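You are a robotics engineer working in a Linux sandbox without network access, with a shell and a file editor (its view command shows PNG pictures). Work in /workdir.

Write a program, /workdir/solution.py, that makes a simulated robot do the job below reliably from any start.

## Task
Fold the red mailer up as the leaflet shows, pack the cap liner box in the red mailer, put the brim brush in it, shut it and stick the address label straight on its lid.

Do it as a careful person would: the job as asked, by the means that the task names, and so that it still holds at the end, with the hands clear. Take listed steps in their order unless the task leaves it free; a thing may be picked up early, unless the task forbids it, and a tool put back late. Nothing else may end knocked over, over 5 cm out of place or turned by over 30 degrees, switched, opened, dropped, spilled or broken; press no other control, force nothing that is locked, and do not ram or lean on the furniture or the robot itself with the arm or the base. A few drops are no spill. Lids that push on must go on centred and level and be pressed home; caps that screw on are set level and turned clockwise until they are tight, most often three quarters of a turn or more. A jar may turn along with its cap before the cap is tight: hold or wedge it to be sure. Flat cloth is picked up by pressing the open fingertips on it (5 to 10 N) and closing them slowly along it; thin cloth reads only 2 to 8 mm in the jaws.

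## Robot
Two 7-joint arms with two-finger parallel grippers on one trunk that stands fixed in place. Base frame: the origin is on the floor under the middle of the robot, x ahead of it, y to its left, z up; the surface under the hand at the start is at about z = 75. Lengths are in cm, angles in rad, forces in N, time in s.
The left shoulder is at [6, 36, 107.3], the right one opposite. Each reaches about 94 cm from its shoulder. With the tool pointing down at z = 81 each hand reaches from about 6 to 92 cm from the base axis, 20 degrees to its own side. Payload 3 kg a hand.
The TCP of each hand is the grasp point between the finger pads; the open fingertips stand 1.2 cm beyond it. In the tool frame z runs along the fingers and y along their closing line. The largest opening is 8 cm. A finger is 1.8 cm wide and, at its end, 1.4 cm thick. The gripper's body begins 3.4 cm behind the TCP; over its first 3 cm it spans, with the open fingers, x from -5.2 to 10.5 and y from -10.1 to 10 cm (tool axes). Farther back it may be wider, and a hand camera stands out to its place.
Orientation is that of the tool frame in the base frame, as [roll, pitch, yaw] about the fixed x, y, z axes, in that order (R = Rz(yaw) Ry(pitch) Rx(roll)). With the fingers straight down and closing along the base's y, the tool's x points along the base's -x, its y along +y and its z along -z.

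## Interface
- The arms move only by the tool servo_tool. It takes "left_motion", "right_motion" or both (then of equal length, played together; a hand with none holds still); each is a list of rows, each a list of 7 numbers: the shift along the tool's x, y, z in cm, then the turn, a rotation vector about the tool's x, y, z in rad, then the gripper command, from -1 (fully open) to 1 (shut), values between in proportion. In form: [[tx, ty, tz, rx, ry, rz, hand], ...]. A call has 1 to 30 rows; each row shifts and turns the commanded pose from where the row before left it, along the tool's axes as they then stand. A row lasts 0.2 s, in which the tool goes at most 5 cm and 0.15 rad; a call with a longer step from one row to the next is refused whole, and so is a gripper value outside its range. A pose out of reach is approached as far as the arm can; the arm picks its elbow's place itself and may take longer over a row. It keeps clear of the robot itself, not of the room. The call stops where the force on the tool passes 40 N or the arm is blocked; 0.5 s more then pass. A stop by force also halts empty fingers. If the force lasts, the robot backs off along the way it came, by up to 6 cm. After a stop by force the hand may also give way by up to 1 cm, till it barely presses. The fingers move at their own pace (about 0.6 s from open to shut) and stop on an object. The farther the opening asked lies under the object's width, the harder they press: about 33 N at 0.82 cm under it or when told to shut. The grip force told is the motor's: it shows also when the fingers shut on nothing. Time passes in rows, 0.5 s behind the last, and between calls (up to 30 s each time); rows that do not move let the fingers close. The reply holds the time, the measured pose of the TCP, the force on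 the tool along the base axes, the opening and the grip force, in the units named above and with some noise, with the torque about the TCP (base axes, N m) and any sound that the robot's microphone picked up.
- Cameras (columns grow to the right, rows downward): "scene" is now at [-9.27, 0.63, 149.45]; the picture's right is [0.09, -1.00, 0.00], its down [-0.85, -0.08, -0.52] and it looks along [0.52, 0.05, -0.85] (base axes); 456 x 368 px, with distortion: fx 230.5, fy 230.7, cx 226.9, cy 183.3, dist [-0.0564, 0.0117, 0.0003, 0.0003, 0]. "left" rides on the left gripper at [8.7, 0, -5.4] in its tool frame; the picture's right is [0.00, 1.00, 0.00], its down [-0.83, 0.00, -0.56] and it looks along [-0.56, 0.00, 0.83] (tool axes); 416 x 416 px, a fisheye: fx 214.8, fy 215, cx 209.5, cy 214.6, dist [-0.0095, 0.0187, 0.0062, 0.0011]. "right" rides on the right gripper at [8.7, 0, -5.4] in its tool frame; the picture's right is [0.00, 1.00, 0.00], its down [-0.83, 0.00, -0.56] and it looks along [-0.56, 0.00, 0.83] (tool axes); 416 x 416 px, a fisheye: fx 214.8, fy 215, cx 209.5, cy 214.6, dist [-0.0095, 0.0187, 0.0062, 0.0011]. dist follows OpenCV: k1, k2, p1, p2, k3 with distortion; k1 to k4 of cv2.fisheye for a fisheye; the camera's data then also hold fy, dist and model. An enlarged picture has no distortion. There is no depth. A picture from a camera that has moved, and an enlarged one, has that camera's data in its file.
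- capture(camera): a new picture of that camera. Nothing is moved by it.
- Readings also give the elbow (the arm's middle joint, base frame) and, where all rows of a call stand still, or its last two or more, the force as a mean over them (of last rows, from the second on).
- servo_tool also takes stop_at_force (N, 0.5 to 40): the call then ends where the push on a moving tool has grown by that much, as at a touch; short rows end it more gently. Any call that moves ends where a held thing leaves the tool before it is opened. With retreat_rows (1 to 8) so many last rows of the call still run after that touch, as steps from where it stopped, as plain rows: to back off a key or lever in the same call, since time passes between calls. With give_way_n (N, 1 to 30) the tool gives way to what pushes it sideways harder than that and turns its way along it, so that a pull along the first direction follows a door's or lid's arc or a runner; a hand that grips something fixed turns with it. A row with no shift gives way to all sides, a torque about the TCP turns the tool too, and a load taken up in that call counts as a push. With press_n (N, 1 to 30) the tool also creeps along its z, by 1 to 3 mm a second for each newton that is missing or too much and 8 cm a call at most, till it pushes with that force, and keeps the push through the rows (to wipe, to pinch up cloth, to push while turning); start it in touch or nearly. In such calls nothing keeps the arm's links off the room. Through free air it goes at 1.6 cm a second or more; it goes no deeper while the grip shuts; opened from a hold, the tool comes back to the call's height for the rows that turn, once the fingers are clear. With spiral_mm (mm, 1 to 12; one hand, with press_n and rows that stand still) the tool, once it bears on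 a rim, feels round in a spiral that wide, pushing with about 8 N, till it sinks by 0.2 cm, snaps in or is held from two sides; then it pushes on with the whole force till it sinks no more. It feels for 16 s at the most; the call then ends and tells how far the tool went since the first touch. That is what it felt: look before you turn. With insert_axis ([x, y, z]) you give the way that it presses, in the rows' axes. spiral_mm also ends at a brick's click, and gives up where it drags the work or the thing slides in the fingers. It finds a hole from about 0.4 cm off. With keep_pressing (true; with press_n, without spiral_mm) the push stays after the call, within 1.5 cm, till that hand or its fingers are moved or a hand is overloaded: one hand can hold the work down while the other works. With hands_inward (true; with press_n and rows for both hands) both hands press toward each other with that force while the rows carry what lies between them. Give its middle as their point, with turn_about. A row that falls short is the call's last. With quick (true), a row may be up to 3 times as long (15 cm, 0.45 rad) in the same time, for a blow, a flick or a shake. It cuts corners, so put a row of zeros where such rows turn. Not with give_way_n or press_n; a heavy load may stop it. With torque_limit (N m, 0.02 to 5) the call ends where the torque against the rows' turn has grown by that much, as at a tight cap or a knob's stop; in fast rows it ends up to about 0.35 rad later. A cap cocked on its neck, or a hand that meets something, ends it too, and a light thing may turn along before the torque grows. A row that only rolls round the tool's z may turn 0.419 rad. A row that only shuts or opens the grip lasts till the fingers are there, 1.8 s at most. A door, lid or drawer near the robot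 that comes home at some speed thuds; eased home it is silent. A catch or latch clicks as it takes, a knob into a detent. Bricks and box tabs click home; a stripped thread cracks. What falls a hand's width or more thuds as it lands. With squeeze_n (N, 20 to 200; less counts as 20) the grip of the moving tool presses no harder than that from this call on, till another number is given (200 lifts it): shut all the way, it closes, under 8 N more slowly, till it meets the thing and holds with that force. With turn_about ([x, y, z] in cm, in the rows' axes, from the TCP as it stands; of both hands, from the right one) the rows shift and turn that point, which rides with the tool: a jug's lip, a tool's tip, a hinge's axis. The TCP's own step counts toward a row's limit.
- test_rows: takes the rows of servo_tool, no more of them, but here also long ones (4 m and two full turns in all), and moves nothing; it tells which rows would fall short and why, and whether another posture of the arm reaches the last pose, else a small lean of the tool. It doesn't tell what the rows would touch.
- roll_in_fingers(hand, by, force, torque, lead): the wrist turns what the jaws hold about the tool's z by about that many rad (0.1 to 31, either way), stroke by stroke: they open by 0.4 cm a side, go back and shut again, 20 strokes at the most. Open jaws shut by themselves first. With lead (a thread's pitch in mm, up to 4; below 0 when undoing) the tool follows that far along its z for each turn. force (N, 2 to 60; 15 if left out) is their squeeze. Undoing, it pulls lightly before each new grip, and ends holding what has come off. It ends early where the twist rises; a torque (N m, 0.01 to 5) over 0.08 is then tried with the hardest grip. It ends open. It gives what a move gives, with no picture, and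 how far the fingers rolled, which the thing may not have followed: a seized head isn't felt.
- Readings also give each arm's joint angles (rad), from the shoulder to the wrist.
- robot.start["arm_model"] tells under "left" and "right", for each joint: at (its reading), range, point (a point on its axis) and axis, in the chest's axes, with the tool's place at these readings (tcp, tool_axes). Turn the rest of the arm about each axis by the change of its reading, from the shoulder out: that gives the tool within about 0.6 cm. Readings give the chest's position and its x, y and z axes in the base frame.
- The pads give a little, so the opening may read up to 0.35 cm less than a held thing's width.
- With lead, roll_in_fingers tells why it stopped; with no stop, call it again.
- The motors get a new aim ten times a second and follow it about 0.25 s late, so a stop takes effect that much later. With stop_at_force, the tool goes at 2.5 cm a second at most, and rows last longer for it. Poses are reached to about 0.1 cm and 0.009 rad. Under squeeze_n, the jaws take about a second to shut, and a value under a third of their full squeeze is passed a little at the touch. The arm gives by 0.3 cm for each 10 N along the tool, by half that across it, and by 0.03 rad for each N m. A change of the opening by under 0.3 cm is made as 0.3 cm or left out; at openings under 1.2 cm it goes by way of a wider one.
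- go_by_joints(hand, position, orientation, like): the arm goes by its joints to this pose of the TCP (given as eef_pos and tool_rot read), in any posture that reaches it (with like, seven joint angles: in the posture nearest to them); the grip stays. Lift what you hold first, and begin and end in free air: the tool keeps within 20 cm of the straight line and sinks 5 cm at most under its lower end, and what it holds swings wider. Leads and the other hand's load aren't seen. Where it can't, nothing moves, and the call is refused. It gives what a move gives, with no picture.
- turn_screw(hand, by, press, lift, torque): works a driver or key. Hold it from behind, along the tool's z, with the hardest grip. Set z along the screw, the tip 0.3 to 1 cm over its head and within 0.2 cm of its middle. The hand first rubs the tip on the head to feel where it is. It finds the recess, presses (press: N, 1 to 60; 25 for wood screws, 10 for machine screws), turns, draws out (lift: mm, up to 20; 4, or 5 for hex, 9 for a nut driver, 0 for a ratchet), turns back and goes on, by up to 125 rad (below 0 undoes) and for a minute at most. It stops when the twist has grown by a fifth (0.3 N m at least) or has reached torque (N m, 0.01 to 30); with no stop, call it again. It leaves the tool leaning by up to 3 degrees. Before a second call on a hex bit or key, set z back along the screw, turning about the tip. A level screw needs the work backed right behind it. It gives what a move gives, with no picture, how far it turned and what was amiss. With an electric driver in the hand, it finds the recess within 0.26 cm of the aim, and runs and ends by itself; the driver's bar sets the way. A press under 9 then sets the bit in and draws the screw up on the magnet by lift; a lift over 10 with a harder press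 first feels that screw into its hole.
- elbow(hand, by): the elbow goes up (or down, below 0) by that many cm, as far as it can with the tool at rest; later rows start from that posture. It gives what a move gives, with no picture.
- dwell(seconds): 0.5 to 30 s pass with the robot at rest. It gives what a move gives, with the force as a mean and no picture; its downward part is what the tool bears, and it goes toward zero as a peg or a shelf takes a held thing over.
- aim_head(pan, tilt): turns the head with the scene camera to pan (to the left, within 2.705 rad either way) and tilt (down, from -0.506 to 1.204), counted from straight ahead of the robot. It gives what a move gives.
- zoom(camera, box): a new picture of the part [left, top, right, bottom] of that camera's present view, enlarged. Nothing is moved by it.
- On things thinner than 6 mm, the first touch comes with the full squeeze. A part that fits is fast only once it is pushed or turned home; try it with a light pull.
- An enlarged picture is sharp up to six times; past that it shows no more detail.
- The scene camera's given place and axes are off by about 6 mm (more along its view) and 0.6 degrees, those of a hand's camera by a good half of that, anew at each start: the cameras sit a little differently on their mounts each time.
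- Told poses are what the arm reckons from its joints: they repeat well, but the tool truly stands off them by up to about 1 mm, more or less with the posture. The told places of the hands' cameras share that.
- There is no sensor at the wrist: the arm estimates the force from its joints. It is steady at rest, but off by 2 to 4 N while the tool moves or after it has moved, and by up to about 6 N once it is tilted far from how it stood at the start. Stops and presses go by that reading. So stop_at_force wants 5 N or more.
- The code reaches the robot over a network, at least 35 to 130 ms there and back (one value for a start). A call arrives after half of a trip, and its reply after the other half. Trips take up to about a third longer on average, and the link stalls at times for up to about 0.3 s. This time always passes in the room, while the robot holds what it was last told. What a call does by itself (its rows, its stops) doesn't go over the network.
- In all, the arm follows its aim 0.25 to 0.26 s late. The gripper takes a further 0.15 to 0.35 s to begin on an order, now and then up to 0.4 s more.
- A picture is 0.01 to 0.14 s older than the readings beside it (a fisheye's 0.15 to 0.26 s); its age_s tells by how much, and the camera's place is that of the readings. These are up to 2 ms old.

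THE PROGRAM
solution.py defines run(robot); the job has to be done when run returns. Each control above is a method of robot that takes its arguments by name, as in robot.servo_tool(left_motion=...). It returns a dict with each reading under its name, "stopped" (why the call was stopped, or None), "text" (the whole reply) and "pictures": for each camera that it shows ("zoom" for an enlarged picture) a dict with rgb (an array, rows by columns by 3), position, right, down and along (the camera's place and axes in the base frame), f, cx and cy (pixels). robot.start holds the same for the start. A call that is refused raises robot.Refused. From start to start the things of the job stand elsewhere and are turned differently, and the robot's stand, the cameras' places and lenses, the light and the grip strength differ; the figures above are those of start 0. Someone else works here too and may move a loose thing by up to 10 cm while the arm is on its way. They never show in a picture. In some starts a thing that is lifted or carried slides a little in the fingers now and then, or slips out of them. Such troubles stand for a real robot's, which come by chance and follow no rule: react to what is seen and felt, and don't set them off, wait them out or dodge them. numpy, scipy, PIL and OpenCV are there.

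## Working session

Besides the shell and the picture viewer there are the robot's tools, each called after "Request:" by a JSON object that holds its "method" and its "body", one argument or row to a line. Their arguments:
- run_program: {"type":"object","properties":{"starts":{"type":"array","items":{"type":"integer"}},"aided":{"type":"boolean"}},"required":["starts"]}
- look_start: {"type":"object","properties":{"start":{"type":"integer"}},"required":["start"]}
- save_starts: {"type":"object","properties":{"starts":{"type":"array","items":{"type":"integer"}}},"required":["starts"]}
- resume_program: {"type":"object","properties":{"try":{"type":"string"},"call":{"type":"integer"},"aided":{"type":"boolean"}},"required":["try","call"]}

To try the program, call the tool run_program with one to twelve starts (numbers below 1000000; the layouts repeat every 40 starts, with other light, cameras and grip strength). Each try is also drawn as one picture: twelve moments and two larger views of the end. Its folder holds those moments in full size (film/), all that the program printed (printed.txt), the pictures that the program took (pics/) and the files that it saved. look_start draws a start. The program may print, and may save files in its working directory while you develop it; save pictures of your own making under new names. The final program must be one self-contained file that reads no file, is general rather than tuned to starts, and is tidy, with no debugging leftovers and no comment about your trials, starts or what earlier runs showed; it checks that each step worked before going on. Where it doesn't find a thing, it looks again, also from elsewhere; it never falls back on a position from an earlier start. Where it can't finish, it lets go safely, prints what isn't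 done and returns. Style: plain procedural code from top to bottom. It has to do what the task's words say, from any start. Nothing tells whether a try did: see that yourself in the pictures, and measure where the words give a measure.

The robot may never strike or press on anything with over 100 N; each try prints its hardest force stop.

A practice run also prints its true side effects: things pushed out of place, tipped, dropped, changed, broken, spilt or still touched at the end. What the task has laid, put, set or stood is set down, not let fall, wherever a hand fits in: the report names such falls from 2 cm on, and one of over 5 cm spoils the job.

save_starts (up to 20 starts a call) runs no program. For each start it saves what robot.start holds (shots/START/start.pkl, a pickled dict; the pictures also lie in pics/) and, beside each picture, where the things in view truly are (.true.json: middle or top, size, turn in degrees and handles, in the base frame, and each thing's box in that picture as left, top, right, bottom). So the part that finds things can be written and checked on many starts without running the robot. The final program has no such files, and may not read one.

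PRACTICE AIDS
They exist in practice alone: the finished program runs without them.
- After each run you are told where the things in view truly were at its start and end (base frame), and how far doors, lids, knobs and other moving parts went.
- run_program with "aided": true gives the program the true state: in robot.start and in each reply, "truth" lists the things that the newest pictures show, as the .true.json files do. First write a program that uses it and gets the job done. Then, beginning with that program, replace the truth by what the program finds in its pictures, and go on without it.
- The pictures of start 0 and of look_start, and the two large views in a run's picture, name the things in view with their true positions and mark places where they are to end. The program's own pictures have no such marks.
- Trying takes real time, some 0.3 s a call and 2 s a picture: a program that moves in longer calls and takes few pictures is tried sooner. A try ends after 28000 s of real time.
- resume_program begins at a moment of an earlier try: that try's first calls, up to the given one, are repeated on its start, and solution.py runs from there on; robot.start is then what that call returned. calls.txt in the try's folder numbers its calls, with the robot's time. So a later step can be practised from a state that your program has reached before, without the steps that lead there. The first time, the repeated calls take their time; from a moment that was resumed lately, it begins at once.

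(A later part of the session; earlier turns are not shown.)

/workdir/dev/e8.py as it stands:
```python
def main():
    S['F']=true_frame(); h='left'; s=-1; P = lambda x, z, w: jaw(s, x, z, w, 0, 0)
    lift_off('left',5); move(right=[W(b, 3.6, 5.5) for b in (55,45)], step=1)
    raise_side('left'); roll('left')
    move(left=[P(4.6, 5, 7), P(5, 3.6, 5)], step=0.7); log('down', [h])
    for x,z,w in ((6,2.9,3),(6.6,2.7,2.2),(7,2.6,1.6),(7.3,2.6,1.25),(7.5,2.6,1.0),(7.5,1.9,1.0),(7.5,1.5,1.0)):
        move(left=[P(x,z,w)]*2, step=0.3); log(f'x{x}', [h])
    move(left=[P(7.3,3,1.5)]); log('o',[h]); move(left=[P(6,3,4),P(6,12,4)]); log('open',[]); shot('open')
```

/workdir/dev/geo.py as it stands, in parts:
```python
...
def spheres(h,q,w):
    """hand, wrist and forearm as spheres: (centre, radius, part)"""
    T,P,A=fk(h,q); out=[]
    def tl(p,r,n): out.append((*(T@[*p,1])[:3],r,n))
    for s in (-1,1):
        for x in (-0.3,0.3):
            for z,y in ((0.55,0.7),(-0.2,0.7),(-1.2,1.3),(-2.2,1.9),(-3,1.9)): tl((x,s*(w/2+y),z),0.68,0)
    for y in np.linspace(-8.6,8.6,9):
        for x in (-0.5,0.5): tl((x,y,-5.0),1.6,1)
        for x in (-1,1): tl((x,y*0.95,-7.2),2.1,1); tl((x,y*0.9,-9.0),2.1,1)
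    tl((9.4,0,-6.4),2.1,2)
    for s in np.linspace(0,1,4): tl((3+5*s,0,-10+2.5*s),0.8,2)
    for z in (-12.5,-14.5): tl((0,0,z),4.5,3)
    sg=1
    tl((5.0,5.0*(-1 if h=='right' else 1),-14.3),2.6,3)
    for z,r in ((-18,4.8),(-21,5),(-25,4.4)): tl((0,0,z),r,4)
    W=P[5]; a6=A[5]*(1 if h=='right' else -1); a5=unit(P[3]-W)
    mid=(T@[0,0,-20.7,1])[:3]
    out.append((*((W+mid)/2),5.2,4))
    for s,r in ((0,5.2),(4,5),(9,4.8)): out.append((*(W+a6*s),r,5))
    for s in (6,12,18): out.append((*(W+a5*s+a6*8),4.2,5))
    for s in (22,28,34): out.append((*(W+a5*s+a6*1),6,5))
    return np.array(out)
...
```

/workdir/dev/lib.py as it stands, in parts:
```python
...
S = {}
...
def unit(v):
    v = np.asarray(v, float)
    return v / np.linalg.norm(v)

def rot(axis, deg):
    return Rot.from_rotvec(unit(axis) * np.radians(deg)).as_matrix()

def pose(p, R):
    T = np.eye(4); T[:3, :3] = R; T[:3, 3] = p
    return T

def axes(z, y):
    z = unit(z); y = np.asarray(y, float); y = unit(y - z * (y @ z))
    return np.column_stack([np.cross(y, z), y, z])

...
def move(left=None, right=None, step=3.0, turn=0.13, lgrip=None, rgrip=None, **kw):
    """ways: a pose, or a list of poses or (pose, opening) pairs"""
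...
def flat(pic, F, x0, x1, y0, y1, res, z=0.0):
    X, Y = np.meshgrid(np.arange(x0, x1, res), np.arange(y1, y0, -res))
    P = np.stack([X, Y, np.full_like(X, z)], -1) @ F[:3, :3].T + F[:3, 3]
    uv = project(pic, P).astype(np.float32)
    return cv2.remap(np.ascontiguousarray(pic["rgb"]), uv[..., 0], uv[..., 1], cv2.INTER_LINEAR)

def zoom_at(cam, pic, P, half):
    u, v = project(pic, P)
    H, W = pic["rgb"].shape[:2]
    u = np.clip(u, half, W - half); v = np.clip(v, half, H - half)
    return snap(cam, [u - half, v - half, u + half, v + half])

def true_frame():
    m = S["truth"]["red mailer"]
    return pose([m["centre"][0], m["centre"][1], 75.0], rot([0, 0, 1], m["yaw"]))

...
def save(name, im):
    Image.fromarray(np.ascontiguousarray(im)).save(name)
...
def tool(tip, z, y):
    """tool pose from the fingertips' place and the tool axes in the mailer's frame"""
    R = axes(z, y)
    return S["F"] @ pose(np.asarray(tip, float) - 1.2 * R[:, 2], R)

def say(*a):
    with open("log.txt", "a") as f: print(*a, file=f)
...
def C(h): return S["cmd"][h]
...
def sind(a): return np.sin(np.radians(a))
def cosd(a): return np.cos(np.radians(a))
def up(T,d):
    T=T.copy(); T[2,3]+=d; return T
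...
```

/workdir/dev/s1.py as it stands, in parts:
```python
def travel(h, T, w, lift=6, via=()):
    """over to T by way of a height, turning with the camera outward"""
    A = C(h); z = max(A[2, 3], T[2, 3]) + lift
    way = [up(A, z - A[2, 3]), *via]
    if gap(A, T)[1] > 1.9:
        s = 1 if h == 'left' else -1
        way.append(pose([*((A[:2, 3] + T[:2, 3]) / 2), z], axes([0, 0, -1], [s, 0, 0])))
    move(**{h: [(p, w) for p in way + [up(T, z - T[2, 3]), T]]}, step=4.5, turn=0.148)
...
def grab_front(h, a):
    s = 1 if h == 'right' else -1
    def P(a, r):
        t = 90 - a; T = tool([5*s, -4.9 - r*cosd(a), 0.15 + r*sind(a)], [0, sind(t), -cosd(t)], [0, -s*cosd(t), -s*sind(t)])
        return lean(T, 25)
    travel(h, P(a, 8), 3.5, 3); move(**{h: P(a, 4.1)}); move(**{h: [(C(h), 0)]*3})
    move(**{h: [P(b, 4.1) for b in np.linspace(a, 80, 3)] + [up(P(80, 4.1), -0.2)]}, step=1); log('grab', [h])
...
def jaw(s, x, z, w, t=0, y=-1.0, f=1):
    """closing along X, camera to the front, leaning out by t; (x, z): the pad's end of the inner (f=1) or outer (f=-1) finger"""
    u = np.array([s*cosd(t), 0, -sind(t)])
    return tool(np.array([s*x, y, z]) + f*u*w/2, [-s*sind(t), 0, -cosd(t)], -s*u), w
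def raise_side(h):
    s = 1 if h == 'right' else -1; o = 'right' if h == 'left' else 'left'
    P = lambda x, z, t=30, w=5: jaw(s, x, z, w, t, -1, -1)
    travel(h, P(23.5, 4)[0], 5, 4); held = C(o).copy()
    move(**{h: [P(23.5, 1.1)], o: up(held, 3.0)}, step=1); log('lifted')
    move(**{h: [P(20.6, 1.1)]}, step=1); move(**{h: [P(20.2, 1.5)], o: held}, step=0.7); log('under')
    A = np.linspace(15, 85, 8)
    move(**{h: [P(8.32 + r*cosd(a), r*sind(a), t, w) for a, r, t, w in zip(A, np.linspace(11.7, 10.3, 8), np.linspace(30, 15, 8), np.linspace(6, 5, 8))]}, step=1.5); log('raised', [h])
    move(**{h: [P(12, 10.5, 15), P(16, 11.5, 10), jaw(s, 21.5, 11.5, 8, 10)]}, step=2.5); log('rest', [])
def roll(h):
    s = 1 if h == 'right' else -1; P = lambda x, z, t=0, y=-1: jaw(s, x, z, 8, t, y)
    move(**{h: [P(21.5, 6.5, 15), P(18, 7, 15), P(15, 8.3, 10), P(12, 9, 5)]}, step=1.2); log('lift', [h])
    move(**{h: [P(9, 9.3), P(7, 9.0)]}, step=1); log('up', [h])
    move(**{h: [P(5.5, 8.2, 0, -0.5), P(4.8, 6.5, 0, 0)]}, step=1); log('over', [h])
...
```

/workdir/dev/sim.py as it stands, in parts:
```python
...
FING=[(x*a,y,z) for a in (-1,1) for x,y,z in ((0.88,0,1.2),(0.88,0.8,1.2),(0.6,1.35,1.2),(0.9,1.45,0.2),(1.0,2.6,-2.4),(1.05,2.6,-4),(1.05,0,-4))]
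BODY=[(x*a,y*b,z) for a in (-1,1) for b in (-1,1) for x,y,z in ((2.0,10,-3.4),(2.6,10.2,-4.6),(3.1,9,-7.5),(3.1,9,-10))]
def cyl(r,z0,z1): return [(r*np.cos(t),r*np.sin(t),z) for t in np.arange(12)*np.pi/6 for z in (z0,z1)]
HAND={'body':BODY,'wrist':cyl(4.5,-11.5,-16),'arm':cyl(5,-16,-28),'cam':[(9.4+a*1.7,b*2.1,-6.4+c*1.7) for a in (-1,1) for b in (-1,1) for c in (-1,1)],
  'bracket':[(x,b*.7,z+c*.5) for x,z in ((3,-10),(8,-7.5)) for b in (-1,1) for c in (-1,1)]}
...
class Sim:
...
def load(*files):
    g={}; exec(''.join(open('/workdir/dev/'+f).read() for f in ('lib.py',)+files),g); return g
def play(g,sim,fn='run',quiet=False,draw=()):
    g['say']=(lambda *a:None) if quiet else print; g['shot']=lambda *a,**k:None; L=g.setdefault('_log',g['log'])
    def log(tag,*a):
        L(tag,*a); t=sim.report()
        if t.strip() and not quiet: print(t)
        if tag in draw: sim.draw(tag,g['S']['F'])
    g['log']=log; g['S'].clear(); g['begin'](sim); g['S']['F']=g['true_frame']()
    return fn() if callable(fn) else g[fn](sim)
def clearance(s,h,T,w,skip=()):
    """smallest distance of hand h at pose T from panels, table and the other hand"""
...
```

Request:
{"method": "resume_program", "body": {
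  "try": "031_start12",
  "call": 19,
  "aided": true
}}

```text
start 12: the program ran to its end; ended at 71 s after 23 calls; force stops 0; side effects: parcel front is still touched; picture: runs/036_start12/film.png
truly, at the start (base frame, cm): red mailer middle [54.5, 14.4, 75.1], turned -91.0 degrees; cap liner box middle [55.7, -20.3, 76.6], turned -74.0 degrees; red mailer inside top [54.9, 14.4, 75.3], turned -91.0 degrees; brim brush middle [48.5, -22.3, 76.7], turned -74.0 degrees; address label middle [66.3, -17.4, 83.3], turned -74.0 degrees; label feeder middle [70.2, -16.3, 79.5], turned -74.0 degrees; parcel board middle [61.0, -18.8, 75.4], turned -74.0 degrees; red mailer left front ear middle [46.9, 24.7, 75.1], turned to -0.0 degrees (shut 90.0, open 0.0); red mailer front wall middle [46.6, 14.6, 75.1], turned to 0.0 degrees (shut 90.0, open 0.0); cap brush middle [70.9, -42.8, 76.6], turned -62.0 degrees; red mailer left outer wall middle [54.8, 25.8, 75.1], turned to -0.0 degrees (shut 90.0, open 0.0); red mailer left wall top middle [54.8, 29.2, 75.1], turned to -0.0 degrees (shut 90.0, open 0.0); red mailer left inner wall middle [54.9, 32.5, 75.1], turned to -0.0 degrees (shut 90.0, open 0.0); red mailer left back ear middle [62.5, 24.4, 75.1], turned to 0.0 degrees (shut 90.0, open 0.0); red mailer right front ear middle [46.5, 4.4, 75.1], turned to -0.0 degrees (shut 90.0, open 0.0); red mailer back wall middle [62.5, 14.2, 75.1], turned to -0.0 degrees (shut 90.0, open 0.0)
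truly, at the end (base frame, cm): red mailer middle [48.3, 13.7, 75.1], turned -89.0 degrees; cap liner box middle [55.7, -20.3, 76.6], turned -74.0 degrees; red mailer inside top [48.7, 13.7, 75.3], turned -89.0 degrees; brim brush middle [48.5, -22.3, 76.7], turned -74.0 degrees; red mailer right front ear middle [41.4, 3.5, 77.2], turned to 0.0 degrees (shut 90.0, open 0.0); red mailer front wall middle [41.2, 13.6, 77.2], turned to 43.8 degrees (shut 90.0, open 0.0); red mailer right outer wall middle [48.4, 2.3, 75.2], turned to 0.4 degrees (shut 90.0, open 0.0); red mailer left front ear middle [41.2, 23.7, 77.2], turned to 0.8 degrees (shut 90.0, open 0.0); red mailer right wall top middle [48.4, -1.1, 75.2], turned to -0.0 degrees (shut 90.0, open 0.0); red mailer left outer wall middle [48.1, 25.1, 75.2], turned to 0.0 degrees (shut 90.0, open 0.0); red mailer left wall top middle [48.1, 28.5, 75.3], turned to 17.3 degrees (shut 90.0, open 0.0); red mailer left back ear middle [55.9, 23.9, 75.2], turned to 1.4 degrees (shut 90.0, open 0.0); red mailer left inner wall middle [48.1, 31.6, 76.2], turned to -1.2 degrees (shut 90.0, open 0.0); red mailer right inner wall middle [48.5, -4.4, 75.2], turned to -0.0 degrees (shut 90.0, open 0.0); red mailer right back ear middle [56.2, 3.7, 75.2], turned to 0.3 degrees (shut 90.0, open 0.0); red mailer back wall middle [56.2, 13.8, 75.1], turned to -0.0 degrees (shut 90.0, open 0.0)
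truly, parts that move: red mailer left front ear turns from 90 (shut) to 0 (open) degrees: -0 at the start, -0 to 1.4 on the way, 0.8 at the end; red mailer front wall turns from 90 (shut) to 0 (open) degrees: 0 at the start, 0 to 59.5 on the way, 43.8 at the end; red mailer left outer wall turns from 90 (shut) to 0 (open) degrees: -0 at the start, -0 to 3.4 on the way, 0 at the end; red mailer left wall top turns from 90 (shut) to 0 (open) degrees: -0 at the start, -0 to 17.3 on the way, 17.3 at the end; red mailer left inner wall turns from 90 (shut) to 0 (open) degrees: -0 at the start, -1.2 to 7.2 on the way, -1.2 at the end; red mailer left back ear turns from 90 (shut) to 0 (open) degrees: 0 at the start, 0 to 1.4 on the way, 1.4 at the end; red mailer right front ear turns from 90 (shut) to 0 (open) degrees: -0 at the start, -0 to -0 on the way, 0 at the end; red mailer back wall turns from 90 (shut) to 0 (open) degrees: -0 at the start, -0 to -0 on the way, -0 at the end
```

```bash
/workdir/last | sed 's/ R[FB]e=-1//g; s/ Lw=44//'
```

```text
/workdir/runs/036_start12
  drift left [-0.36, 0.01, -0.77] 0.005 f1 t=36.0
[lifted] t=41.6 L tip[-21.3, -0.97, 2.29] f[-0.2, -0.9, 1.1] w4.99 R tip[5.54, -7.53, 5.56] f[2.2, -0.7, -2.1] w0.3 @[48.1, 13.7, 77.1] -89.0 t7 F=39 LFe=1 LBe=1 Lo=1
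[under] t=44.3 L tip[-18.04, -0.97, 2.82] f[-1.5, 0.1, -1.1] w5.04 R tip[5.51, -7.53, 2.91] f[3.9, -2.5, 4.0] w0.3 @[48.2, 13.7, 75.2] -89.0 t0 F=44 LFe=1 LBe=1 Lo=3 Lt=8 Li=7
[raised] t=48.1 L tip[-6.75, -0.92, 11.01] f[0.8, -0.8, 0.7] w5.06 @[48.3, 13.7, 75.1] -89.0 t0 F=44 LFe=1 LBe=1 Lt=17 Li=-1
[rest] t=50.5 @[48.2, 13.7, 75.1] -89.0 t0 F=44 LFe=1 Lt=17 Li=-1
[lift] t=53.9 L tip[-16.02, -0.95, 8.7] f[-0.1, -0.9, -0.5] w7.98 @[48.3, 13.7, 75.1] -89.0 t0 F=44 LFe=1 LBe=1 Lt=17 Li=-1
[up] t=55.8 L tip[-10.92, -0.95, 9.05] f[1.0, 1.0, 1.2] w7.98 @[48.3, 13.7, 75.1] -89.0 t0 F=44 LFe=1 LBe=1 Lt=17 Li=-1
[over] t=57.2 L tip[-8.78, 0.03, 6.6] f[0.8, -0.3, 0.7] w7.98 @[48.3, 13.7, 75.1] -89.0 t0 F=44 LFe=1 LBe=1 Lt=17 Li=-1
[down] t=59.0 L tip[-7.48, 0.1, 3.63] f[-0.4, 0.0, 0.4] w4.97 @[48.3, 13.7, 75.1] -89.0 t0 F=44 LFe=1 LBe=1 Lt=17 Li=-1
[x6] t=60.4 L tip[-7.44, 0.08, 3.0] f[1.0, -0.0, 0.6] w2.97 @[48.3, 13.7, 75.1] -89.0 t0 F=44 LFe=1 LBe=1 Lt=17 Li=-1
[x6.6] t=61.9 L tip[-7.65, 0.0, 2.76] f[0.6, -0.3, 0.8] w2.16 @[48.3, 13.7, 75.1] -89.0 t0 F=44 LFe=1 LBe=1 Lt=17 Li=-1
[x7] t=63.3 L tip[-7.75, 0.02, 2.67] f[1.0, -0.6, 2.0] w1.56 @[48.3, 13.7, 75.1] -89.0 t0 F=44 LFe=1 LBe=1 Lt=17 Li=-1
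[x7.3] t=64.3 L tip[-7.84, 0.02, 2.68] f[0.7, 0.1, 1.3] w1.27 @[48.3, 13.7, 75.1] -89.0 t0 F=44 LFe=1 LBe=1 Lt=17 Li=-1
[x7.5] t=65.8 L tip[-7.98, 0.02, 2.66] f[1.2, 1.1, 0.7] w0.94 @[48.3, 13.7, 75.1] -89.0 t0 F=44 LFe=1 LBe=1 Lt=17 Li=-1
[x7.5] t=67.2 L tip[-7.93, -0.0, 2.04] f[0.7, 0.3, 1.1] w0.94 @[48.3, 13.7, 75.1] -89.0 t0 F=44 LFe=1 LBe=1 Lt=17 Li=-1
[x7.5] t=68.3 L tip[-7.93, 0.07, 1.61] f[1.0, 0.3, -0.5] w0.94 @[48.3, 13.7, 75.1] -89.0 t0 F=44 LFe=1 LBe=1 Lt=17 Li=-1
[o] t=69.6 L tip[-8.04, 0.01, 3.07] f[0.4, -0.9, -0.1] w1.54 @[48.3, 13.7, 75.1] -89.0 t0 F=44 LFe=1 LBe=1 Lt=17 Li=-1
[open] t=71.2 @[48.3, 13.7, 75.1] -89.0 t0 F=44 LFe=1 LBe=1 Lt=17 Li=-1
   shot open: @[48.3, 13.7, 75.1] -89.0 t0 F=44 LFe=1 LBe=1 Lt=17 Li=-1
05:19:50
```

```bash
cd /workdir/dev; python3 - <<'E'
s=open('s1.py').read()
a=s.index('def raise_side'); b=s.index('def roll(')
s=s[:a]+'''def raise_side(h, lift=5.5):
    s = 1 if h == 'right' else -1; o = 'right' if h == 'left' else 'left'
    P = lambda x, z, t=40, w=8: jaw(s, x, z, w, t, -1, -1)
    travel(h, P(23, 4)[0], 8, 4); held = C(o).copy()
    move(**{h: [P(23, 1.25)], o: up(held, lift)}, step=1.2); log('lifted')
    move(**{h: [P(19.9, 1.25)]}, step=1.5); move(**{o: held}, step=1); log('under', [h])
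    def Q(a):
        t = np.interp(a, [45, 88], [40, 12]); c = np.interp(a, [12, 45, 70], [1.5, 1.5, 2.2])
        return P(8.32 + 12.75*cosd(a) - c*sind(t), 0.15 + 12.75*sind(a) - c*cosd(t), t, np.interp(a, [45, 88], [8, 5]))
    move(**{h: [Q(a) for a in np.linspace(12, 44, 5)]}, step=2); log('raised0', [h])
    move(**{h: [Q(a) for a in np.linspace(52, 88, 5)]}, step=2); log('raised', [h])
    move(**{h: [P(12, 10.5, 15, 5), P(16, 11.5, 10, 5), jaw(s, 21.5, 11.5, 8, 10)]}, step=2.5); log('rest', [])
'''+s[b:]
open('s1.py','w').write(s)
E
./mk s1.py e8.py; cat > t1.py <<'E'
from sim import *
g=load('s1.py'); globals().update(g)
try: play(g,Sim(at=(47.5,14,-90),ang={'front wall':78,'back wall':79,'left front ear':79,'left back ear':74}),lambda:(move(left=tool([-17, 0, 17], [0, 0, -1], [0, 1, 0])),grab_front('right',78),raise_side('left')),draw=('under','raised','lift','over','down','close'))
except Halt: pass
E
./ts | cut -c1-200
```

```text
[grab] R tip[5.02, -5.64, 4.18] f[-0.4, -1.0, 6.9] @[47.5, 14.0, 75.2] -90 t0 F=80 B=78 LFe=79 LBe=74
[lifted] L tip[-19.94, -1.0, 3.82] f[0.0, -0.0, -0.0] w8.0 R tip[5.0, -5.61, 9.47] f[-0.1, -0.2, -0.6] @[47.3, 14.1, 79.2] -90 t15 F=65 B=76 lid=-1 LFe=79 LBe=74 Lo=-1 Ro=-1
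[under] L tip[-16.85, -1.0, 3.82] f[-0.8, -0.0, -0.2] @[47.5, 14.1, 75.3] -90 t1 F=80 B=78 LFe=79 LBe=74 Lo=5 Lt=4 Li=3 Ro=1
      L+:Li=1 L+p:Li=1    
[raised0] L tip[-13.5, -0.99, 10.43] f[-1.4, 0.3, -0.3] @[47.4, 14.1, 75.3] -90 t1 F=80 B=78 LFe=79 LBe=74 Lo=35 Lt=9 Li=8 Ro=1
      L+p:Li=2  
[raised] L tip[-5.89, -0.99, 11.27] f[-1.4, 0.4, 0.3] @[47.4, 14.1, 75.3] -90 t1 F=80 B=75 LFe=88 LBe=88 Lo=84 Lt=9 Li=8 Ro=1
      L+:Li=2 L+p:Li=2  
[rest] @[47.4, 14.2, 75.3] -90 t1 F=80 B=78 LFe=79 LBe=74 Lo=44 Ro=1
      L+:Li=1 L+p:Li=1  
```

Request:
{"method": "resume_program", "body": {
  "try": "031_start12",
  "call": 19,
  "aided": true
}}

```text
start 12: the program ran to its end; ended at 73 s after 24 calls; force stops 0; side effects: parcel front is still touched; picture: runs/037_start12/film.png
truly, at the start (base frame, cm): red mailer middle [54.5, 14.4, 75.1], turned -91.0 degrees; cap liner box middle [55.7, -20.3, 76.6], turned -74.0 degrees; red mailer inside top [54.9, 14.4, 75.3], turned -91.0 degrees; brim brush middle [48.5, -22.3, 76.7], turned -74.0 degrees; address label middle [66.3, -17.4, 83.3], turned -74.0 degrees; label feeder middle [70.2, -16.3, 79.5], turned -74.0 degrees; parcel board middle [61.0, -18.8, 75.4], turned -74.0 degrees; red mailer left front ear middle [46.9, 24.7, 75.1], turned to -0.0 degrees (shut 90.0, open 0.0); red mailer front wall middle [46.6, 14.6, 75.1], turned to 0.0 degrees (shut 90.0, open 0.0); cap brush middle [70.9, -42.8, 76.6], turned -62.0 degrees; red mailer left outer wall middle [54.8, 25.8, 75.1], turned to -0.0 degrees (shut 90.0, open 0.0); red mailer left wall top middle [54.8, 29.2, 75.1], turned to -0.0 degrees (shut 90.0, open 0.0); red mailer left inner wall middle [54.9, 32.5, 75.1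], turned to -0.0 degrees (shut 90.0, open 0.0); red mailer left back ear middle [62.5, 24.4, 75.1], turned to 0.0 degrees (shut 90.0, open 0.0); red mailer right front ear middle [46.5, 4.4, 75.1], turned to -0.0 degrees (shut 90.0, open 0.0); red mailer back wall middle [62.5, 14.2, 75.1], turned to -0.0 degrees (shut 90.0, open 0.0)
truly, at the end (base frame, cm): red mailer middle [48.3, 13.7, 75.2], turned -89.0 degrees; cap liner box middle [55.7, -20.3, 76.6], turned -74.0 degrees; red mailer inside top [48.7, 13.7, 75.3], turned -89.0 degrees; brim brush middle [48.5, -22.3, 76.7], turned -74.0 degrees; red mailer right front ear middle [41.4, 3.5, 77.1], turned to 0.0 degrees (shut 90.0, open 0.0); red mailer front wall middle [41.2, 13.6, 77.2], turned to 43.3 degrees (shut 90.0, open 0.0); red mailer right outer wall middle [48.4, 2.3, 75.2], turned to 0.4 degrees (shut 90.0, open 0.0); red mailer left front ear middle [41.2, 23.7, 77.2], turned to 0.9 degrees (shut 90.0, open 0.0); red mailer right wall top middle [48.4, -1.1, 75.2], turned to -0.0 degrees (shut 90.0, open 0.0); red mailer left outer wall middle [48.1, 25.1, 75.2], turned to -0.0 degrees (shut 90.0, open 0.0); red mailer left wall top middle [48.1, 28.5, 75.2], turned to 14.8 degrees (shut 90.0, open 0.0); red mailer left back ear middle [55.9, 23.9, 75.2], turned to 1.4 degrees (shut 90.0, open 0.0); red mailer left inner wall middle [48.1, 31.7, 76.0], turned to -1.1 degrees (shut 90.0, open 0.0); red mailer right inner wall middle [48.5, -4.4, 75.2], turned to -0.0 degrees (shut 90.0, open 0.0); red mailer right back ear middle [56.2, 3.6, 75.2], turned to 0.4 degrees (shut 90.0, open 0.0); red mailer back wall middle [56.2, 13.8, 75.1], turned to -0.0 degrees (shut 90.0, open 0.0)
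truly, parts that move: red mailer left front ear turns from 90 (shut) to 0 (open) degrees: -0 at the start, -0 to 1.4 on the way, 0.9 at the end; red mailer front wall turns from 90 (shut) to 0 (open) degrees: 0 at the start, 0 to 59.5 on the way, 43.3 at the end; red mailer left outer wall turns from 90 (shut) to 0 (open) degrees: -0 at the start, -0 to 3.4 on the way, -0 at the end; red mailer left wall top turns from 90 (shut) to 0 (open) degrees: -0 at the start, -0 to 14.8 on the way, 14.8 at the end; red mailer left inner wall turns from 90 (shut) to 0 (open) degrees: -0 at the start, -1.1 to 6.6 on the way, -1.1 at the end; red mailer left back ear turns from 90 (shut) to 0 (open) degrees: 0 at the start, 0 to 1.4 on the way, 1.4 at the end; red mailer right front ear turns from 90 (shut) to 0 (open) degrees: -0 at the start, -0 to -0 on the way, 0 at the end; red mailer back wall turns from 90 (shut) to 0 (open) degrees: -0 at the start, -0 to 2 on the way, -0 at the end
```

```bash
/workdir/last | sed 's/ R[FB]e=-1//g; s/ L[FB]e=1//g'
```

```text
/workdir/runs/037_start12
  drift left [-0.37, 0.01, -0.76] 0.005 f1 t=36.0
[lifted] t=42.4 L tip[-19.88, -0.94, 3.89] f[1.3, -0.8, 1.6] w8.0 R tip[5.58, -7.54, 8.04] f[3.5, -0.9, -2.9] w0.3 @[48.0, 13.6, 79.2] -89.0 t12 F=34 B=2 Lo=1
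[under] t=45.5 L tip[-16.82, -0.93, 3.86] f[-0.1, 0.2, 0.3] w8.0 @[48.2, 13.7, 75.2] -89.0 t0 F=44 Lo=3 Lt=7 Li=7
[raised0] t=47.1 L tip[-13.43, -0.95, 10.48] f[-0.6, -0.8, -0.2] w8.0 @[48.3, 13.7, 75.1] -89.0 t0 F=43 Lt=15 Li=-1
[raised] t=48.9 L tip[-5.88, -0.89, 11.36] f[0.1, -0.4, 0.9] w4.99 @[48.3, 13.7, 75.1] -89.0 t0 F=43 Lt=15 Li=-1
[rest] t=51.3 @[48.3, 13.7, 75.1] -89.0 t0 F=43 Lt=15 Li=-1
[lift] t=54.7 L tip[-15.93, -1.01, 8.72] f[1.0, 0.1, 0.4] w8.0 @[48.3, 13.7, 75.1] -89.0 t0 F=43 Lt=15 Li=-1
[up] t=56.6 L tip[-10.92, -0.94, 9.11] f[0.1, -0.2, 0.6] w8.0 @[48.3, 13.7, 75.1] -89.0 t0 F=43 Lt=15 Li=-1
[over] t=58.0 L tip[-8.7, -0.01, 6.56] f[-0.2, 0.4, -0.1] w8.0 @[48.3, 13.7, 75.1] -89.0 t0 F=43 Lt=15 Li=-1
[down] t=59.8 L tip[-7.46, 0.06, 3.71] f[0.4, 0.4, 0.6] w4.99 @[48.3, 13.7, 75.1] -89.0 t0 F=43 Lw=1 Lt=15 Li=-1
[x6] t=61.2 L tip[-7.43, 0.03, 2.95] f[-0.7, 0.5, 0.4] w3.01 @[48.3, 13.7, 75.1] -89.0 t0 F=43 Lw=1 Lt=15 Li=-1
[x6.6] t=62.6 L tip[-7.63, 0.06, 2.78] f[-0.5, 0.6, 0.5] w2.21 @[48.3, 13.7, 75.1] -89.0 t0 F=43 Lw=1 Lt=15 Li=-1
[x7] t=64.1 L tip[-7.75, 0.1, 2.69] f[-0.8, 0.4, -0.3] w1.61 @[48.3, 13.7, 75.1] -89.0 t0 F=43 Lw=1 Lt=15 Li=-1
  drift left [0.09, -0.09, 0.12] 0.000 f1 t=65.6
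[x7.3] t=65.6 L tip[-7.83, 0.09, 2.72] f[0.2, 0.4, -0.8] w1.22 @[48.3, 13.7, 75.1] -89.0 t0 F=43 Lw=1 Lt=15 Li=-1
[x7.5] t=67.1 L tip[-8.0, 0.02, 2.58] f[-0.6, 0.3, -0.4] w1.01 @[48.3, 13.7, 75.1] -89.0 t0 F=43 Lw=1 Lt=15 Li=-1
[x7.5] t=68.5 L tip[-8.02, 0.02, 1.83] f[0.6, 0.5, -0.7] w1.01 @[48.3, 13.7, 75.1] -89.0 t0 F=43 Lw=1 Lt=15 Li=-1
[x7.5] t=69.6 L tip[-8.03, 0.0, 1.5] f[0.6, -1.2, 0.2] w1.01 @[48.3, 13.7, 75.1] -89.0 t0 F=43 Lw=1 Lt=15 Li=-1
[o] t=70.9 L tip[-8.12, -0.01, 2.94] f[0.6, -0.6, 0.0] w1.52 @[48.3, 13.7, 75.1] -89.0 t0 F=43 Lw=1 Lt=15 Li=-1
[open] t=72.7 @[48.3, 13.7, 75.2] -89.0 t0 F=43 Lt=15 Li=-1
   shot open: @[48.3, 13.7, 75.2] -89.0 t0 F=43 Lt=15 Li=-1
05:23:23
```

```bash
cd /workdir; python3 -c "
from PIL import Image
a=Image.open('runs/033_start12/film/04_88s.png'); b=Image.open('runs/033_start12/film/08_134s.png'); print(a.size)
w,h=a.size; c=Image.new('RGB',(2*w,h)); c.paste(a,(0,0)); c.paste(b,(w,0)); c.save('m.png')"
```

```text
(640, 400)
```

View /workdir/m.png

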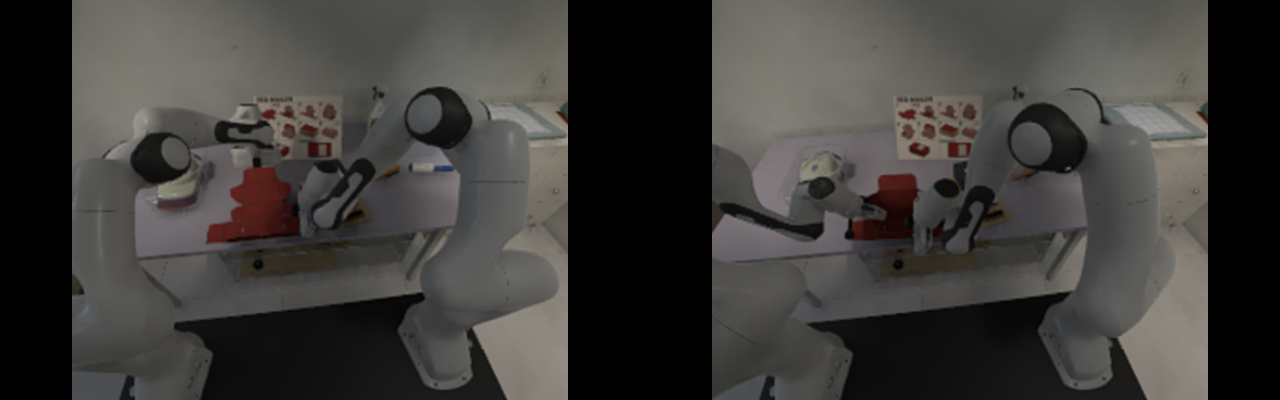

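```bash
cd /workdir/dev; cat > e9.py <<'E'
def main():
    S['F']=true_frame(); pic=S['robot'].start['pictures']['scene']; c=np.array(pic['position']); out=[]
    p=np.array([52,8,108.]); v=unit(p+[0,0,6]-c)
    z=unit(np.array([0,0,-1.])-v*(v@[0,0,-1.]))
    for k,y in enumerate((v,np.cross(v,z))):
        R=axes(z,y)
        if k==0 and R[1,0]<0: R=axes(z,-y)
        if k==1 and R[:,0]@v<0: R=axes(z,-y)
        move(left=pose(p,R),step=4,turn=0.148); T=S['left']
        zm=zoom_at('scene',pic,(T@[0,0,-9,1])[:3],55)
        A=np.column_stack([T[:3,k],-T[:3,2],np.cross(T[:3,k],-T[:3,2])]); o=(T@[-5*k,0,0,1])[:3]
        im=flat(zm,pose(o,A),-13,13,-2,24,0.05); im=np.clip(im*(130/np.median(im)),0,255).astype(np.uint8)
        for g in range(-12,13,2):
            cv2.line(im,(int((g+13)*20),0),(int((g+13)*20),520),(255,255,0) if g else (255,0,0),1); cv2.putText(im,str(g),(int((g+13)*20),515),0,.35,(255,0,0))
            cv2.line(im,(0,int((12-g)*20)),(520,int((12-g)*20)),(255,255,0),1); cv2.putText(im,str(g+12),(2,int((12-g)*20)),0,.35,(255,0,0))
        out.append(im); save('shots.jpg',np.hstack(out))
    say('ok')
E
./mk s1.py e9.py
```

```text
(no output)
```

Request:
{"method": "run_program", "body": {
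  "starts": [12],
  "aided": true
}}

```text
start 12: the program ran to its end; ended at 6 s after 4 calls; force stops 0; side effects: none; picture: runs/038_start12/film.png
truly, at the start (base frame, cm): red mailer middle [54.5, 14.4, 75.1], turned -91.0 degrees; cap liner box middle [55.7, -20.3, 76.6], turned -74.0 degrees; red mailer inside top [54.9, 14.4, 75.3], turned -91.0 degrees; brim brush middle [48.5, -22.3, 76.7], turned -74.0 degrees; address label middle [66.3, -17.4, 83.3], turned -74.0 degrees; label feeder middle [70.2, -16.3, 79.5], turned -74.0 degrees; parcel board middle [61.0, -18.8, 75.4], turned -74.0 degrees; red mailer left front ear middle [46.9, 24.7, 75.1], turned to -0.0 degrees (shut 90.0, open 0.0); red mailer front wall middle [46.6, 14.6, 75.1], turned to 0.0 degrees (shut 90.0, open 0.0); cap brush middle [70.9, -42.8, 76.6], turned -62.0 degrees; red mailer left outer wall middle [54.8, 25.8, 75.1], turned to -0.0 degrees (shut 90.0, open 0.0); red mailer left wall top middle [54.8, 29.2, 75.1], turned to -0.0 degrees (shut 90.0, open 0.0); red mailer left inner wall middle [54.9, 32.5, 75.1], turned to -0.0 degrees (shut 90.0, open 0.0); red mailer left back ear middle [62.5, 24.4, 75.1], turned to 0.0 degrees (shut 90.0, open 0.0); red mailer right front ear middle [46.5, 4.4, 75.1], turned to -0.0 degrees (shut 90.0, open 0.0); red mailer back wall middle [62.5, 14.2, 75.1], turned to -0.0 degrees (shut 90.0, open 0.0)
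truly, at the end (base frame, cm): red mailer middle [54.5, 14.4, 75.1], turned -91.0 degrees; cap liner box middle [55.7, -20.3, 76.6], turned -74.0 degrees; red mailer inside top [54.9, 14.4, 75.3], turned -91.0 degrees; brim brush middle [48.5, -22.3, 76.7], turned -74.0 degrees; address label middle [66.3, -17.4, 83.3], turned -74.0 degrees; label feeder middle [70.2, -16.3, 79.5], turned -74.0 degrees; parcel board middle [61.0, -18.8, 75.4], turned -74.0 degrees; red mailer right outer wall middle [54.3, 3.0, 75.1], turned to -0.0 degrees (shut 90.0, open 0.0); red mailer right front ear middle [46.5, 4.4, 75.1], turned to -0.0 degrees (shut 90.0, open 0.0); red mailer front wall middle [46.6, 14.6, 75.1], turned to 0.0 degrees (shut 90.0, open 0.0); red mailer right wall top middle [54.2, -0.4, 75.1], turned to -0.0 degrees (shut 90.0, open 0.0); cap brush middle [70.9, -42.8, 76.6], turned -62.0 degrees; red mailer right back ear middle [62.1, 4.1, 75.1], turned to 0.0 degrees (shut 90.0, open 0.0); red mailer right inner wall middle [54.1, -3.7, 75.1], turned to -0.0 degrees (shut 90.0, open 0.0); red mailer back wall middle [62.5, 14.2, 75.1], turned to -0.0 degrees (shut 90.0, open 0.0); red mailer left front ear middle [46.9, 24.7, 75.1], turned to -0.0 degrees (shut 90.0, open 0.0)
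truly, parts that move: red mailer left front ear turns from 90 (shut) to 0 (open) degrees: -0 at the start, -0 to -0 on the way, -0 at the end; red mailer front wall turns from 90 (shut) to 0 (open) degrees: 0 at the start, 0 to 0 on the way, 0 at the end; red mailer left outer wall turns from 90 (shut) to 0 (open) degrees: -0 at the start, -0 to -0 on the way, -0 at the end; red mailer left wall top turns from 90 (shut) to 0 (open) degrees: -0 at the start, -0 to -0 on the way, -0 at the end; red mailer left inner wall turns from 90 (shut) to 0 (open) degrees: -0 at the start, -0 to -0 on the way, -0 at the end; red mailer left back ear turns from 90 (shut) to 0 (open) degrees: 0 at the start, 0 to 0 on the way, 0 at the end; red mailer right front ear turns from 90 (shut) to 0 (open) degrees: -0 at the start, -0 to -0 on the way, -0 at the end; red mailer back wall turns from 90 (shut) to 0 (open) degrees: -0 at the start, -0 to -0 on the way, -0 at the end
```

```bash
/workdir/last
```

```text
/workdir/runs/038_start12
ok
05:26:30
```

View /workdir/shots.jpg

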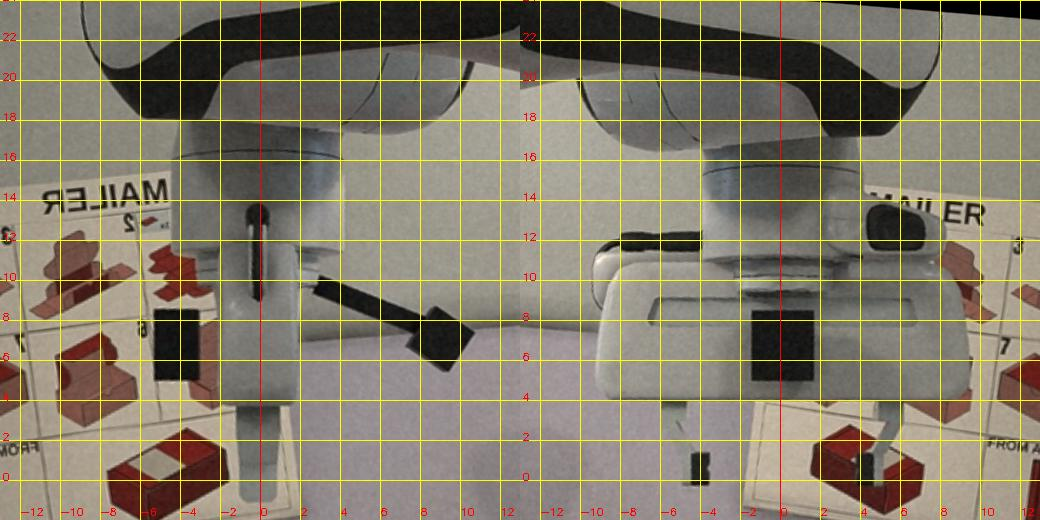

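```bash
cd /workdir/dev; python3 - <<'E'
s=open('sim.py').read()
s=s.replace("((2.0,10,-3.4),(2.6,10.2,-4.6),(3.1,9,-7.5),(3.1,9,-10))","((1.9,10,-3.4),(2.2,10.2,-4.6),(2.2,9.6,-10),(3.1,3,-9.5),(3.1,3,-11),(1.2,9,-12.5))")
s=s.replace("HAND={'body':BODY,","HAND={'box':[(x,y,z) for x in (-3,-5.2) for y in (-1.6,1.6) for z in (-5,-8.5)],'body':BODY,").replace("cyl(4.5,-11.5,-16)","cyl(4.4,-11,-16)")
open('sim.py','w').write(s)
s=open('geo.py').read()
s=s.replace("tl((5.0,5.0*(-1 if h=='right' else 1),-14.3),2.6,3)","tl((0,6.3,-12.5),2.2,3); tl((-3.6,0,-6.8),2.0,2)")
open('geo.py','w').write(s)
E
cat > t2.py <<'E'
from sim import *
import itertools
g=load('s1.py'); globals().update(g)
sim=Sim(at=(47.5,14,-90),ang={'front wall':88,'back wall':80,'left front ear':75}); play(g,sim,lambda:None)
d=sim.d; m=sim.m; a0=sim.ix['right'][0]; d.qpos[a0+2]+=0.3
def P(a,r,z,t,az,w,f,B=80):
    g_=1.15; s=-1
    p=np.array([s*(8+r*cosd(a)+g_*sind(a)), -r*sind(a)+g_*cosd(a), z])
    tip=rot([1,0,0],B-90)@p+[0,4.9,0.15]
    dd=np.array([s*cosd(az),-sind(az),0]); across=np.array([s*sind(az),cosd(az),0])
    return tool(tip+f*across*(w/2+0.7),-dd*sind(t)-[0,0,cosd(t)],[dd[1],-dd[0],0])
for a in (-10,20,45,70,100,130):
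    res=[]
    for r,z,t,az,w,f in itertools.product((3.2,3.9),(2.2,3.4),(0,15,25,35),(0,30,60,90),(0,4,8),(1,-1)):
        if w==0 and f<0: continue
        T=P(a,r,z,t,az,w,f); c=(9,)
        for B in (76,86):
            d.qpos[m.joint('back wall').qposadr[0]]=np.radians(B); d.qpos[m.joint('left back ear').qposadr[0]]=np.radians(a+3)
            c=min(c,clearance(sim,'left',T,w,skip=[(k,'left back ear') for k in '+-']))
            if c[0]<0.3: break
        res.append((c[0],(r,z,t,az,w,f),c[1][1:]+':'+c[2]))
    res.sort(key=lambda x:-x[0]); print(a); [print('  ',x) for x in res[:9]]
E
python3 t2.py
```

```text
-10
   (1.1, (3.9, 3.4, 35, 0, 8, 1), '.body:Lw')
   (0.5, (3.9, 2.2, 35, 30, 8, 1), '.cam:table')
   (0.5, (3.9, 3.4, 35, 30, 8, 1), '.body:Lw')
   (0.4, (3.2, 3.4, 35, 0, 8, 1), '.body:Lw')
   (0.2, (3.2, 3.4, 35, 60, 4, -1), '-:B')
   (0.2, (3.9, 2.2, 35, 90, 4, 1), '.box:Lw')
   (0.2, (3.9, 3.4, 35, 30, 4, -1), '.body:F')
   (0.1, (3.9, 2.2, 25, 0, 8, -1), '.body:Lw')
   (0.1, (3.9, 3.4, 35, 0, 4, 1), '.box:Lw')
20
   (1.2, (3.9, 3.4, 35, 60, 8, 1), '.body:LFe')
   (0.8, (3.2, 2.2, 35, 90, 8, 1), '.cam:table')
   (0.8, (3.9, 2.2, 35, 90, 8, 1), '.cam:table')
   (0.7, (3.9, 2.2, 35, 90, 4, 1), '.box:Lw')
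   (0.7, (3.9, 3.4, 25, 60, 8, 1), '.body:Lw')
   (0.6, (3.2, 2.2, 25, 60, 8, 1), '.body:Lw')
   (0.6, (3.9, 3.4, 35, 30, 8, 1), '.box:Lw')
   (0.5, (3.9, 2.2, 25, 0, 8, -1), '.body:Lw')
   (0.4, (3.9, 2.2, 25, 90, 4, 1), '.body:Lw')
45
   (2.0, (3.9, 3.4, 25, 90, 8, 1), '.body:Lw')
   (1.7, (3.2, 3.4, 35, 90, 8, 1), '.body:LFe')
   (1.6, (3.9, 3.4, 35, 90, 8, 1), '.body:LFe')
   (1.3, (3.9, 3.4, 35, 90, 0, 1), '.box:Lw')
   (1.3, (3.9, 3.4, 35, 90, 4, 1), '.box:Lw')
   (1.1, (3.9, 2.2, 35, 0, 4, -1), '.cam:table')
   (1.1, (3.9, 3.4, 15, 90, 8, 1), '.body:Lw')
   (0.9, (3.9, 3.4, 25, 60, 8, -1), '-:F')
   (0.8, (3.2, 2.2, 15, 90, 8, 1), '.body:Lw')
70
   (1.4, (3.2, 3.4, 35, 90, 8, 1), '.body:LFe')
   (1.4, (3.9, 3.4, 25, 90, 8, 1), '-:LFe')
   (1.2, (3.9, 3.4, 25, 60, 4, -1), '.body:F')
   (1.2, (3.9, 3.4, 25, 90, 0, 1), '.box:Lw')
   (1.2, (3.9, 3.4, 25, 90, 4, 1), '.box:Lw')
   (1.2, (3.9, 3.4, 25, 90, 8, -1), '.box:Lw')
   (1.1, (3.9, 3.4, 35, 90, 0, 1), '-:LFe')
   (1.1, (3.9, 3.4, 35, 90, 4, 1), '-:LFe')
   (1.1, (3.9, 3.4, 35, 90, 8, 1), '-:LFe')
100
   (1.3, (3.2, 3.4, 25, 90, 0, 1), '-:LFe')
   (1.3, (3.2, 3.4, 25, 90, 4, 1), '-:LFe')
   (1.3, (3.2, 3.4, 25, 90, 4, -1), '+:LFe')
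   (1.3, (3.2, 3.4, 25, 90, 8, -1), '+:LFe')
   (1.0, (3.2, 3.4, 35, 90, 0, 1), '+:LFe')
   (1.0, (3.2, 3.4, 35, 90, 4, 1), '-:LFe')
   (1.0, (3.2, 3.4, 35, 90, 4, -1), '+:LFe')
   (1.0, (3.2, 3.4, 35, 90, 8, 1), '-:LFe')
   (0.8, (3.9, 3.4, 15, 60, 4, -1), '.body:Lw')
130
   (1.7, (3.9, 3.4, 25, 90, 4, 1), '.box:Lw')
   (1.7, (3.9, 3.4, 25, 90, 4, -1), '.box:lid')
   (1.7, (3.9, 3.4, 25, 90, 8, 1), '.box:Lw')
   (1.7, (3.9, 3.4, 25, 90, 8, -1), '.box:lid')
   (1.2, (3.2, 3.4, 35, 90, 8, 1), '.body:LFe')
   (1.2, (3.2, 3.4, 35, 90, 8, -1), '.body:LFe')
   (1.0, (3.9, 3.4, 35, 90, 4, 1), '.body:LFe')
   (1.0, (3.9, 3.4, 35, 90, 4, -1), '.body:LFe')
   (1.0, (3.9, 3.4, 35, 90, 8, 1), '.body:LFe')
```

```bash
cd /workdir/dev; python3 - <<'E'
s=open('t2.py').read()
s=s[:s.index('for a in (-10')]+'''
for a in (-12,5,20,35,50,70,100,130):
    line=[]
    for az in (0,15,30,45,60,75,90):
        res=[]
        for r,z,t,w,f in itertools.product((3.8 if a<60 else 3.3,),(3.0,3.6,4.2),(25,30,35,40,45),(8,),(1,)):
            T=P(a,r,z,t,az,w,f); c=(9,)
            for B in (70,84):
                d.qpos[m.joint('back wall').qposadr[0]]=np.radians(B); d.qpos[m.joint('left back ear').qposadr[0]]=np.radians(a+3)
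                c=min(c,clearance(sim,'left',T,w,skip=[('-','left back ear')]))
                if c[0]<0.3: break
            res.append((c[0],z,t,c[1][1:].strip('.')+':'+c[2]))
        b=max(res)
        if b[0]>0.3: line.append(f'az{az}:{b[0]} z{b[1]} t{b[2]} {b[3]}')
    print(a,' | '.join(line))
'''
open('t2.py','w').write(s)
E
python3 t2.py
```

```text
-12 az0:1.0 z4.2 t40 body:Lw | az15:0.7 z3.6 t40 cam:table | az30:0.7 z4.2 t40 body:Lw | az45:0.5 z4.2 t40 body:Lw
5 az30:0.9 z3.6 t40 box:Lw | az45:1.1 z3.6 t35 body:Lw | az60:1.2 z4.2 t40 body:Lw | az75:0.9 z3.0 t35 body:Lw | az90:0.4 z3.0 t35 body:Lw
20 az15:0.4 z3.6 t40 box:Lw | az30:1.4 z4.2 t40 box:Lw | az45:1.5 z4.2 t35 body:Lw | az60:1.6 z4.2 t35 body:Lw | az75:1.3 z3.6 t30 body:Lw | az90:1.5 z4.2 t40 -:Lw
35 az15:0.8 z4.2 t45 cam:table | az30:1.1 z4.2 t40 box:Lw | az45:1.3 z3.6 t40 cam:table | az60:1.6 z4.2 t35 body:LFe | az75:2.1 z4.2 t35 body:LFe | az90:2.0 z4.2 t35 -:Lw
50 az30:1.0 z4.2 t45 box:Lw | az45:1.1 z3.6 t40 box:Lw | az60:1.2 z4.2 t35 box:Lw | az75:1.8 z4.2 t35 body:LFe | az90:2.3 z4.2 t35 body:LFe
70 az45:0.8 z4.2 t45 cam:Li | az60:1.0 z4.2 t40 body:LFe | az75:1.7 z4.2 t35 box:Lw | az90:2.0 z4.2 t35 -:LFe
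100 az45:0.6 z4.2 t45 body:F | az60:1.1 z4.2 t40 body:LFe | az75:1.3 z4.2 t40 body:LFe | az90:1.7 z4.2 t25 -:LFe
130 az75:1.6 z4.2 t40 body:LFe | az90:2.1 z4.2 t30 -:B
```

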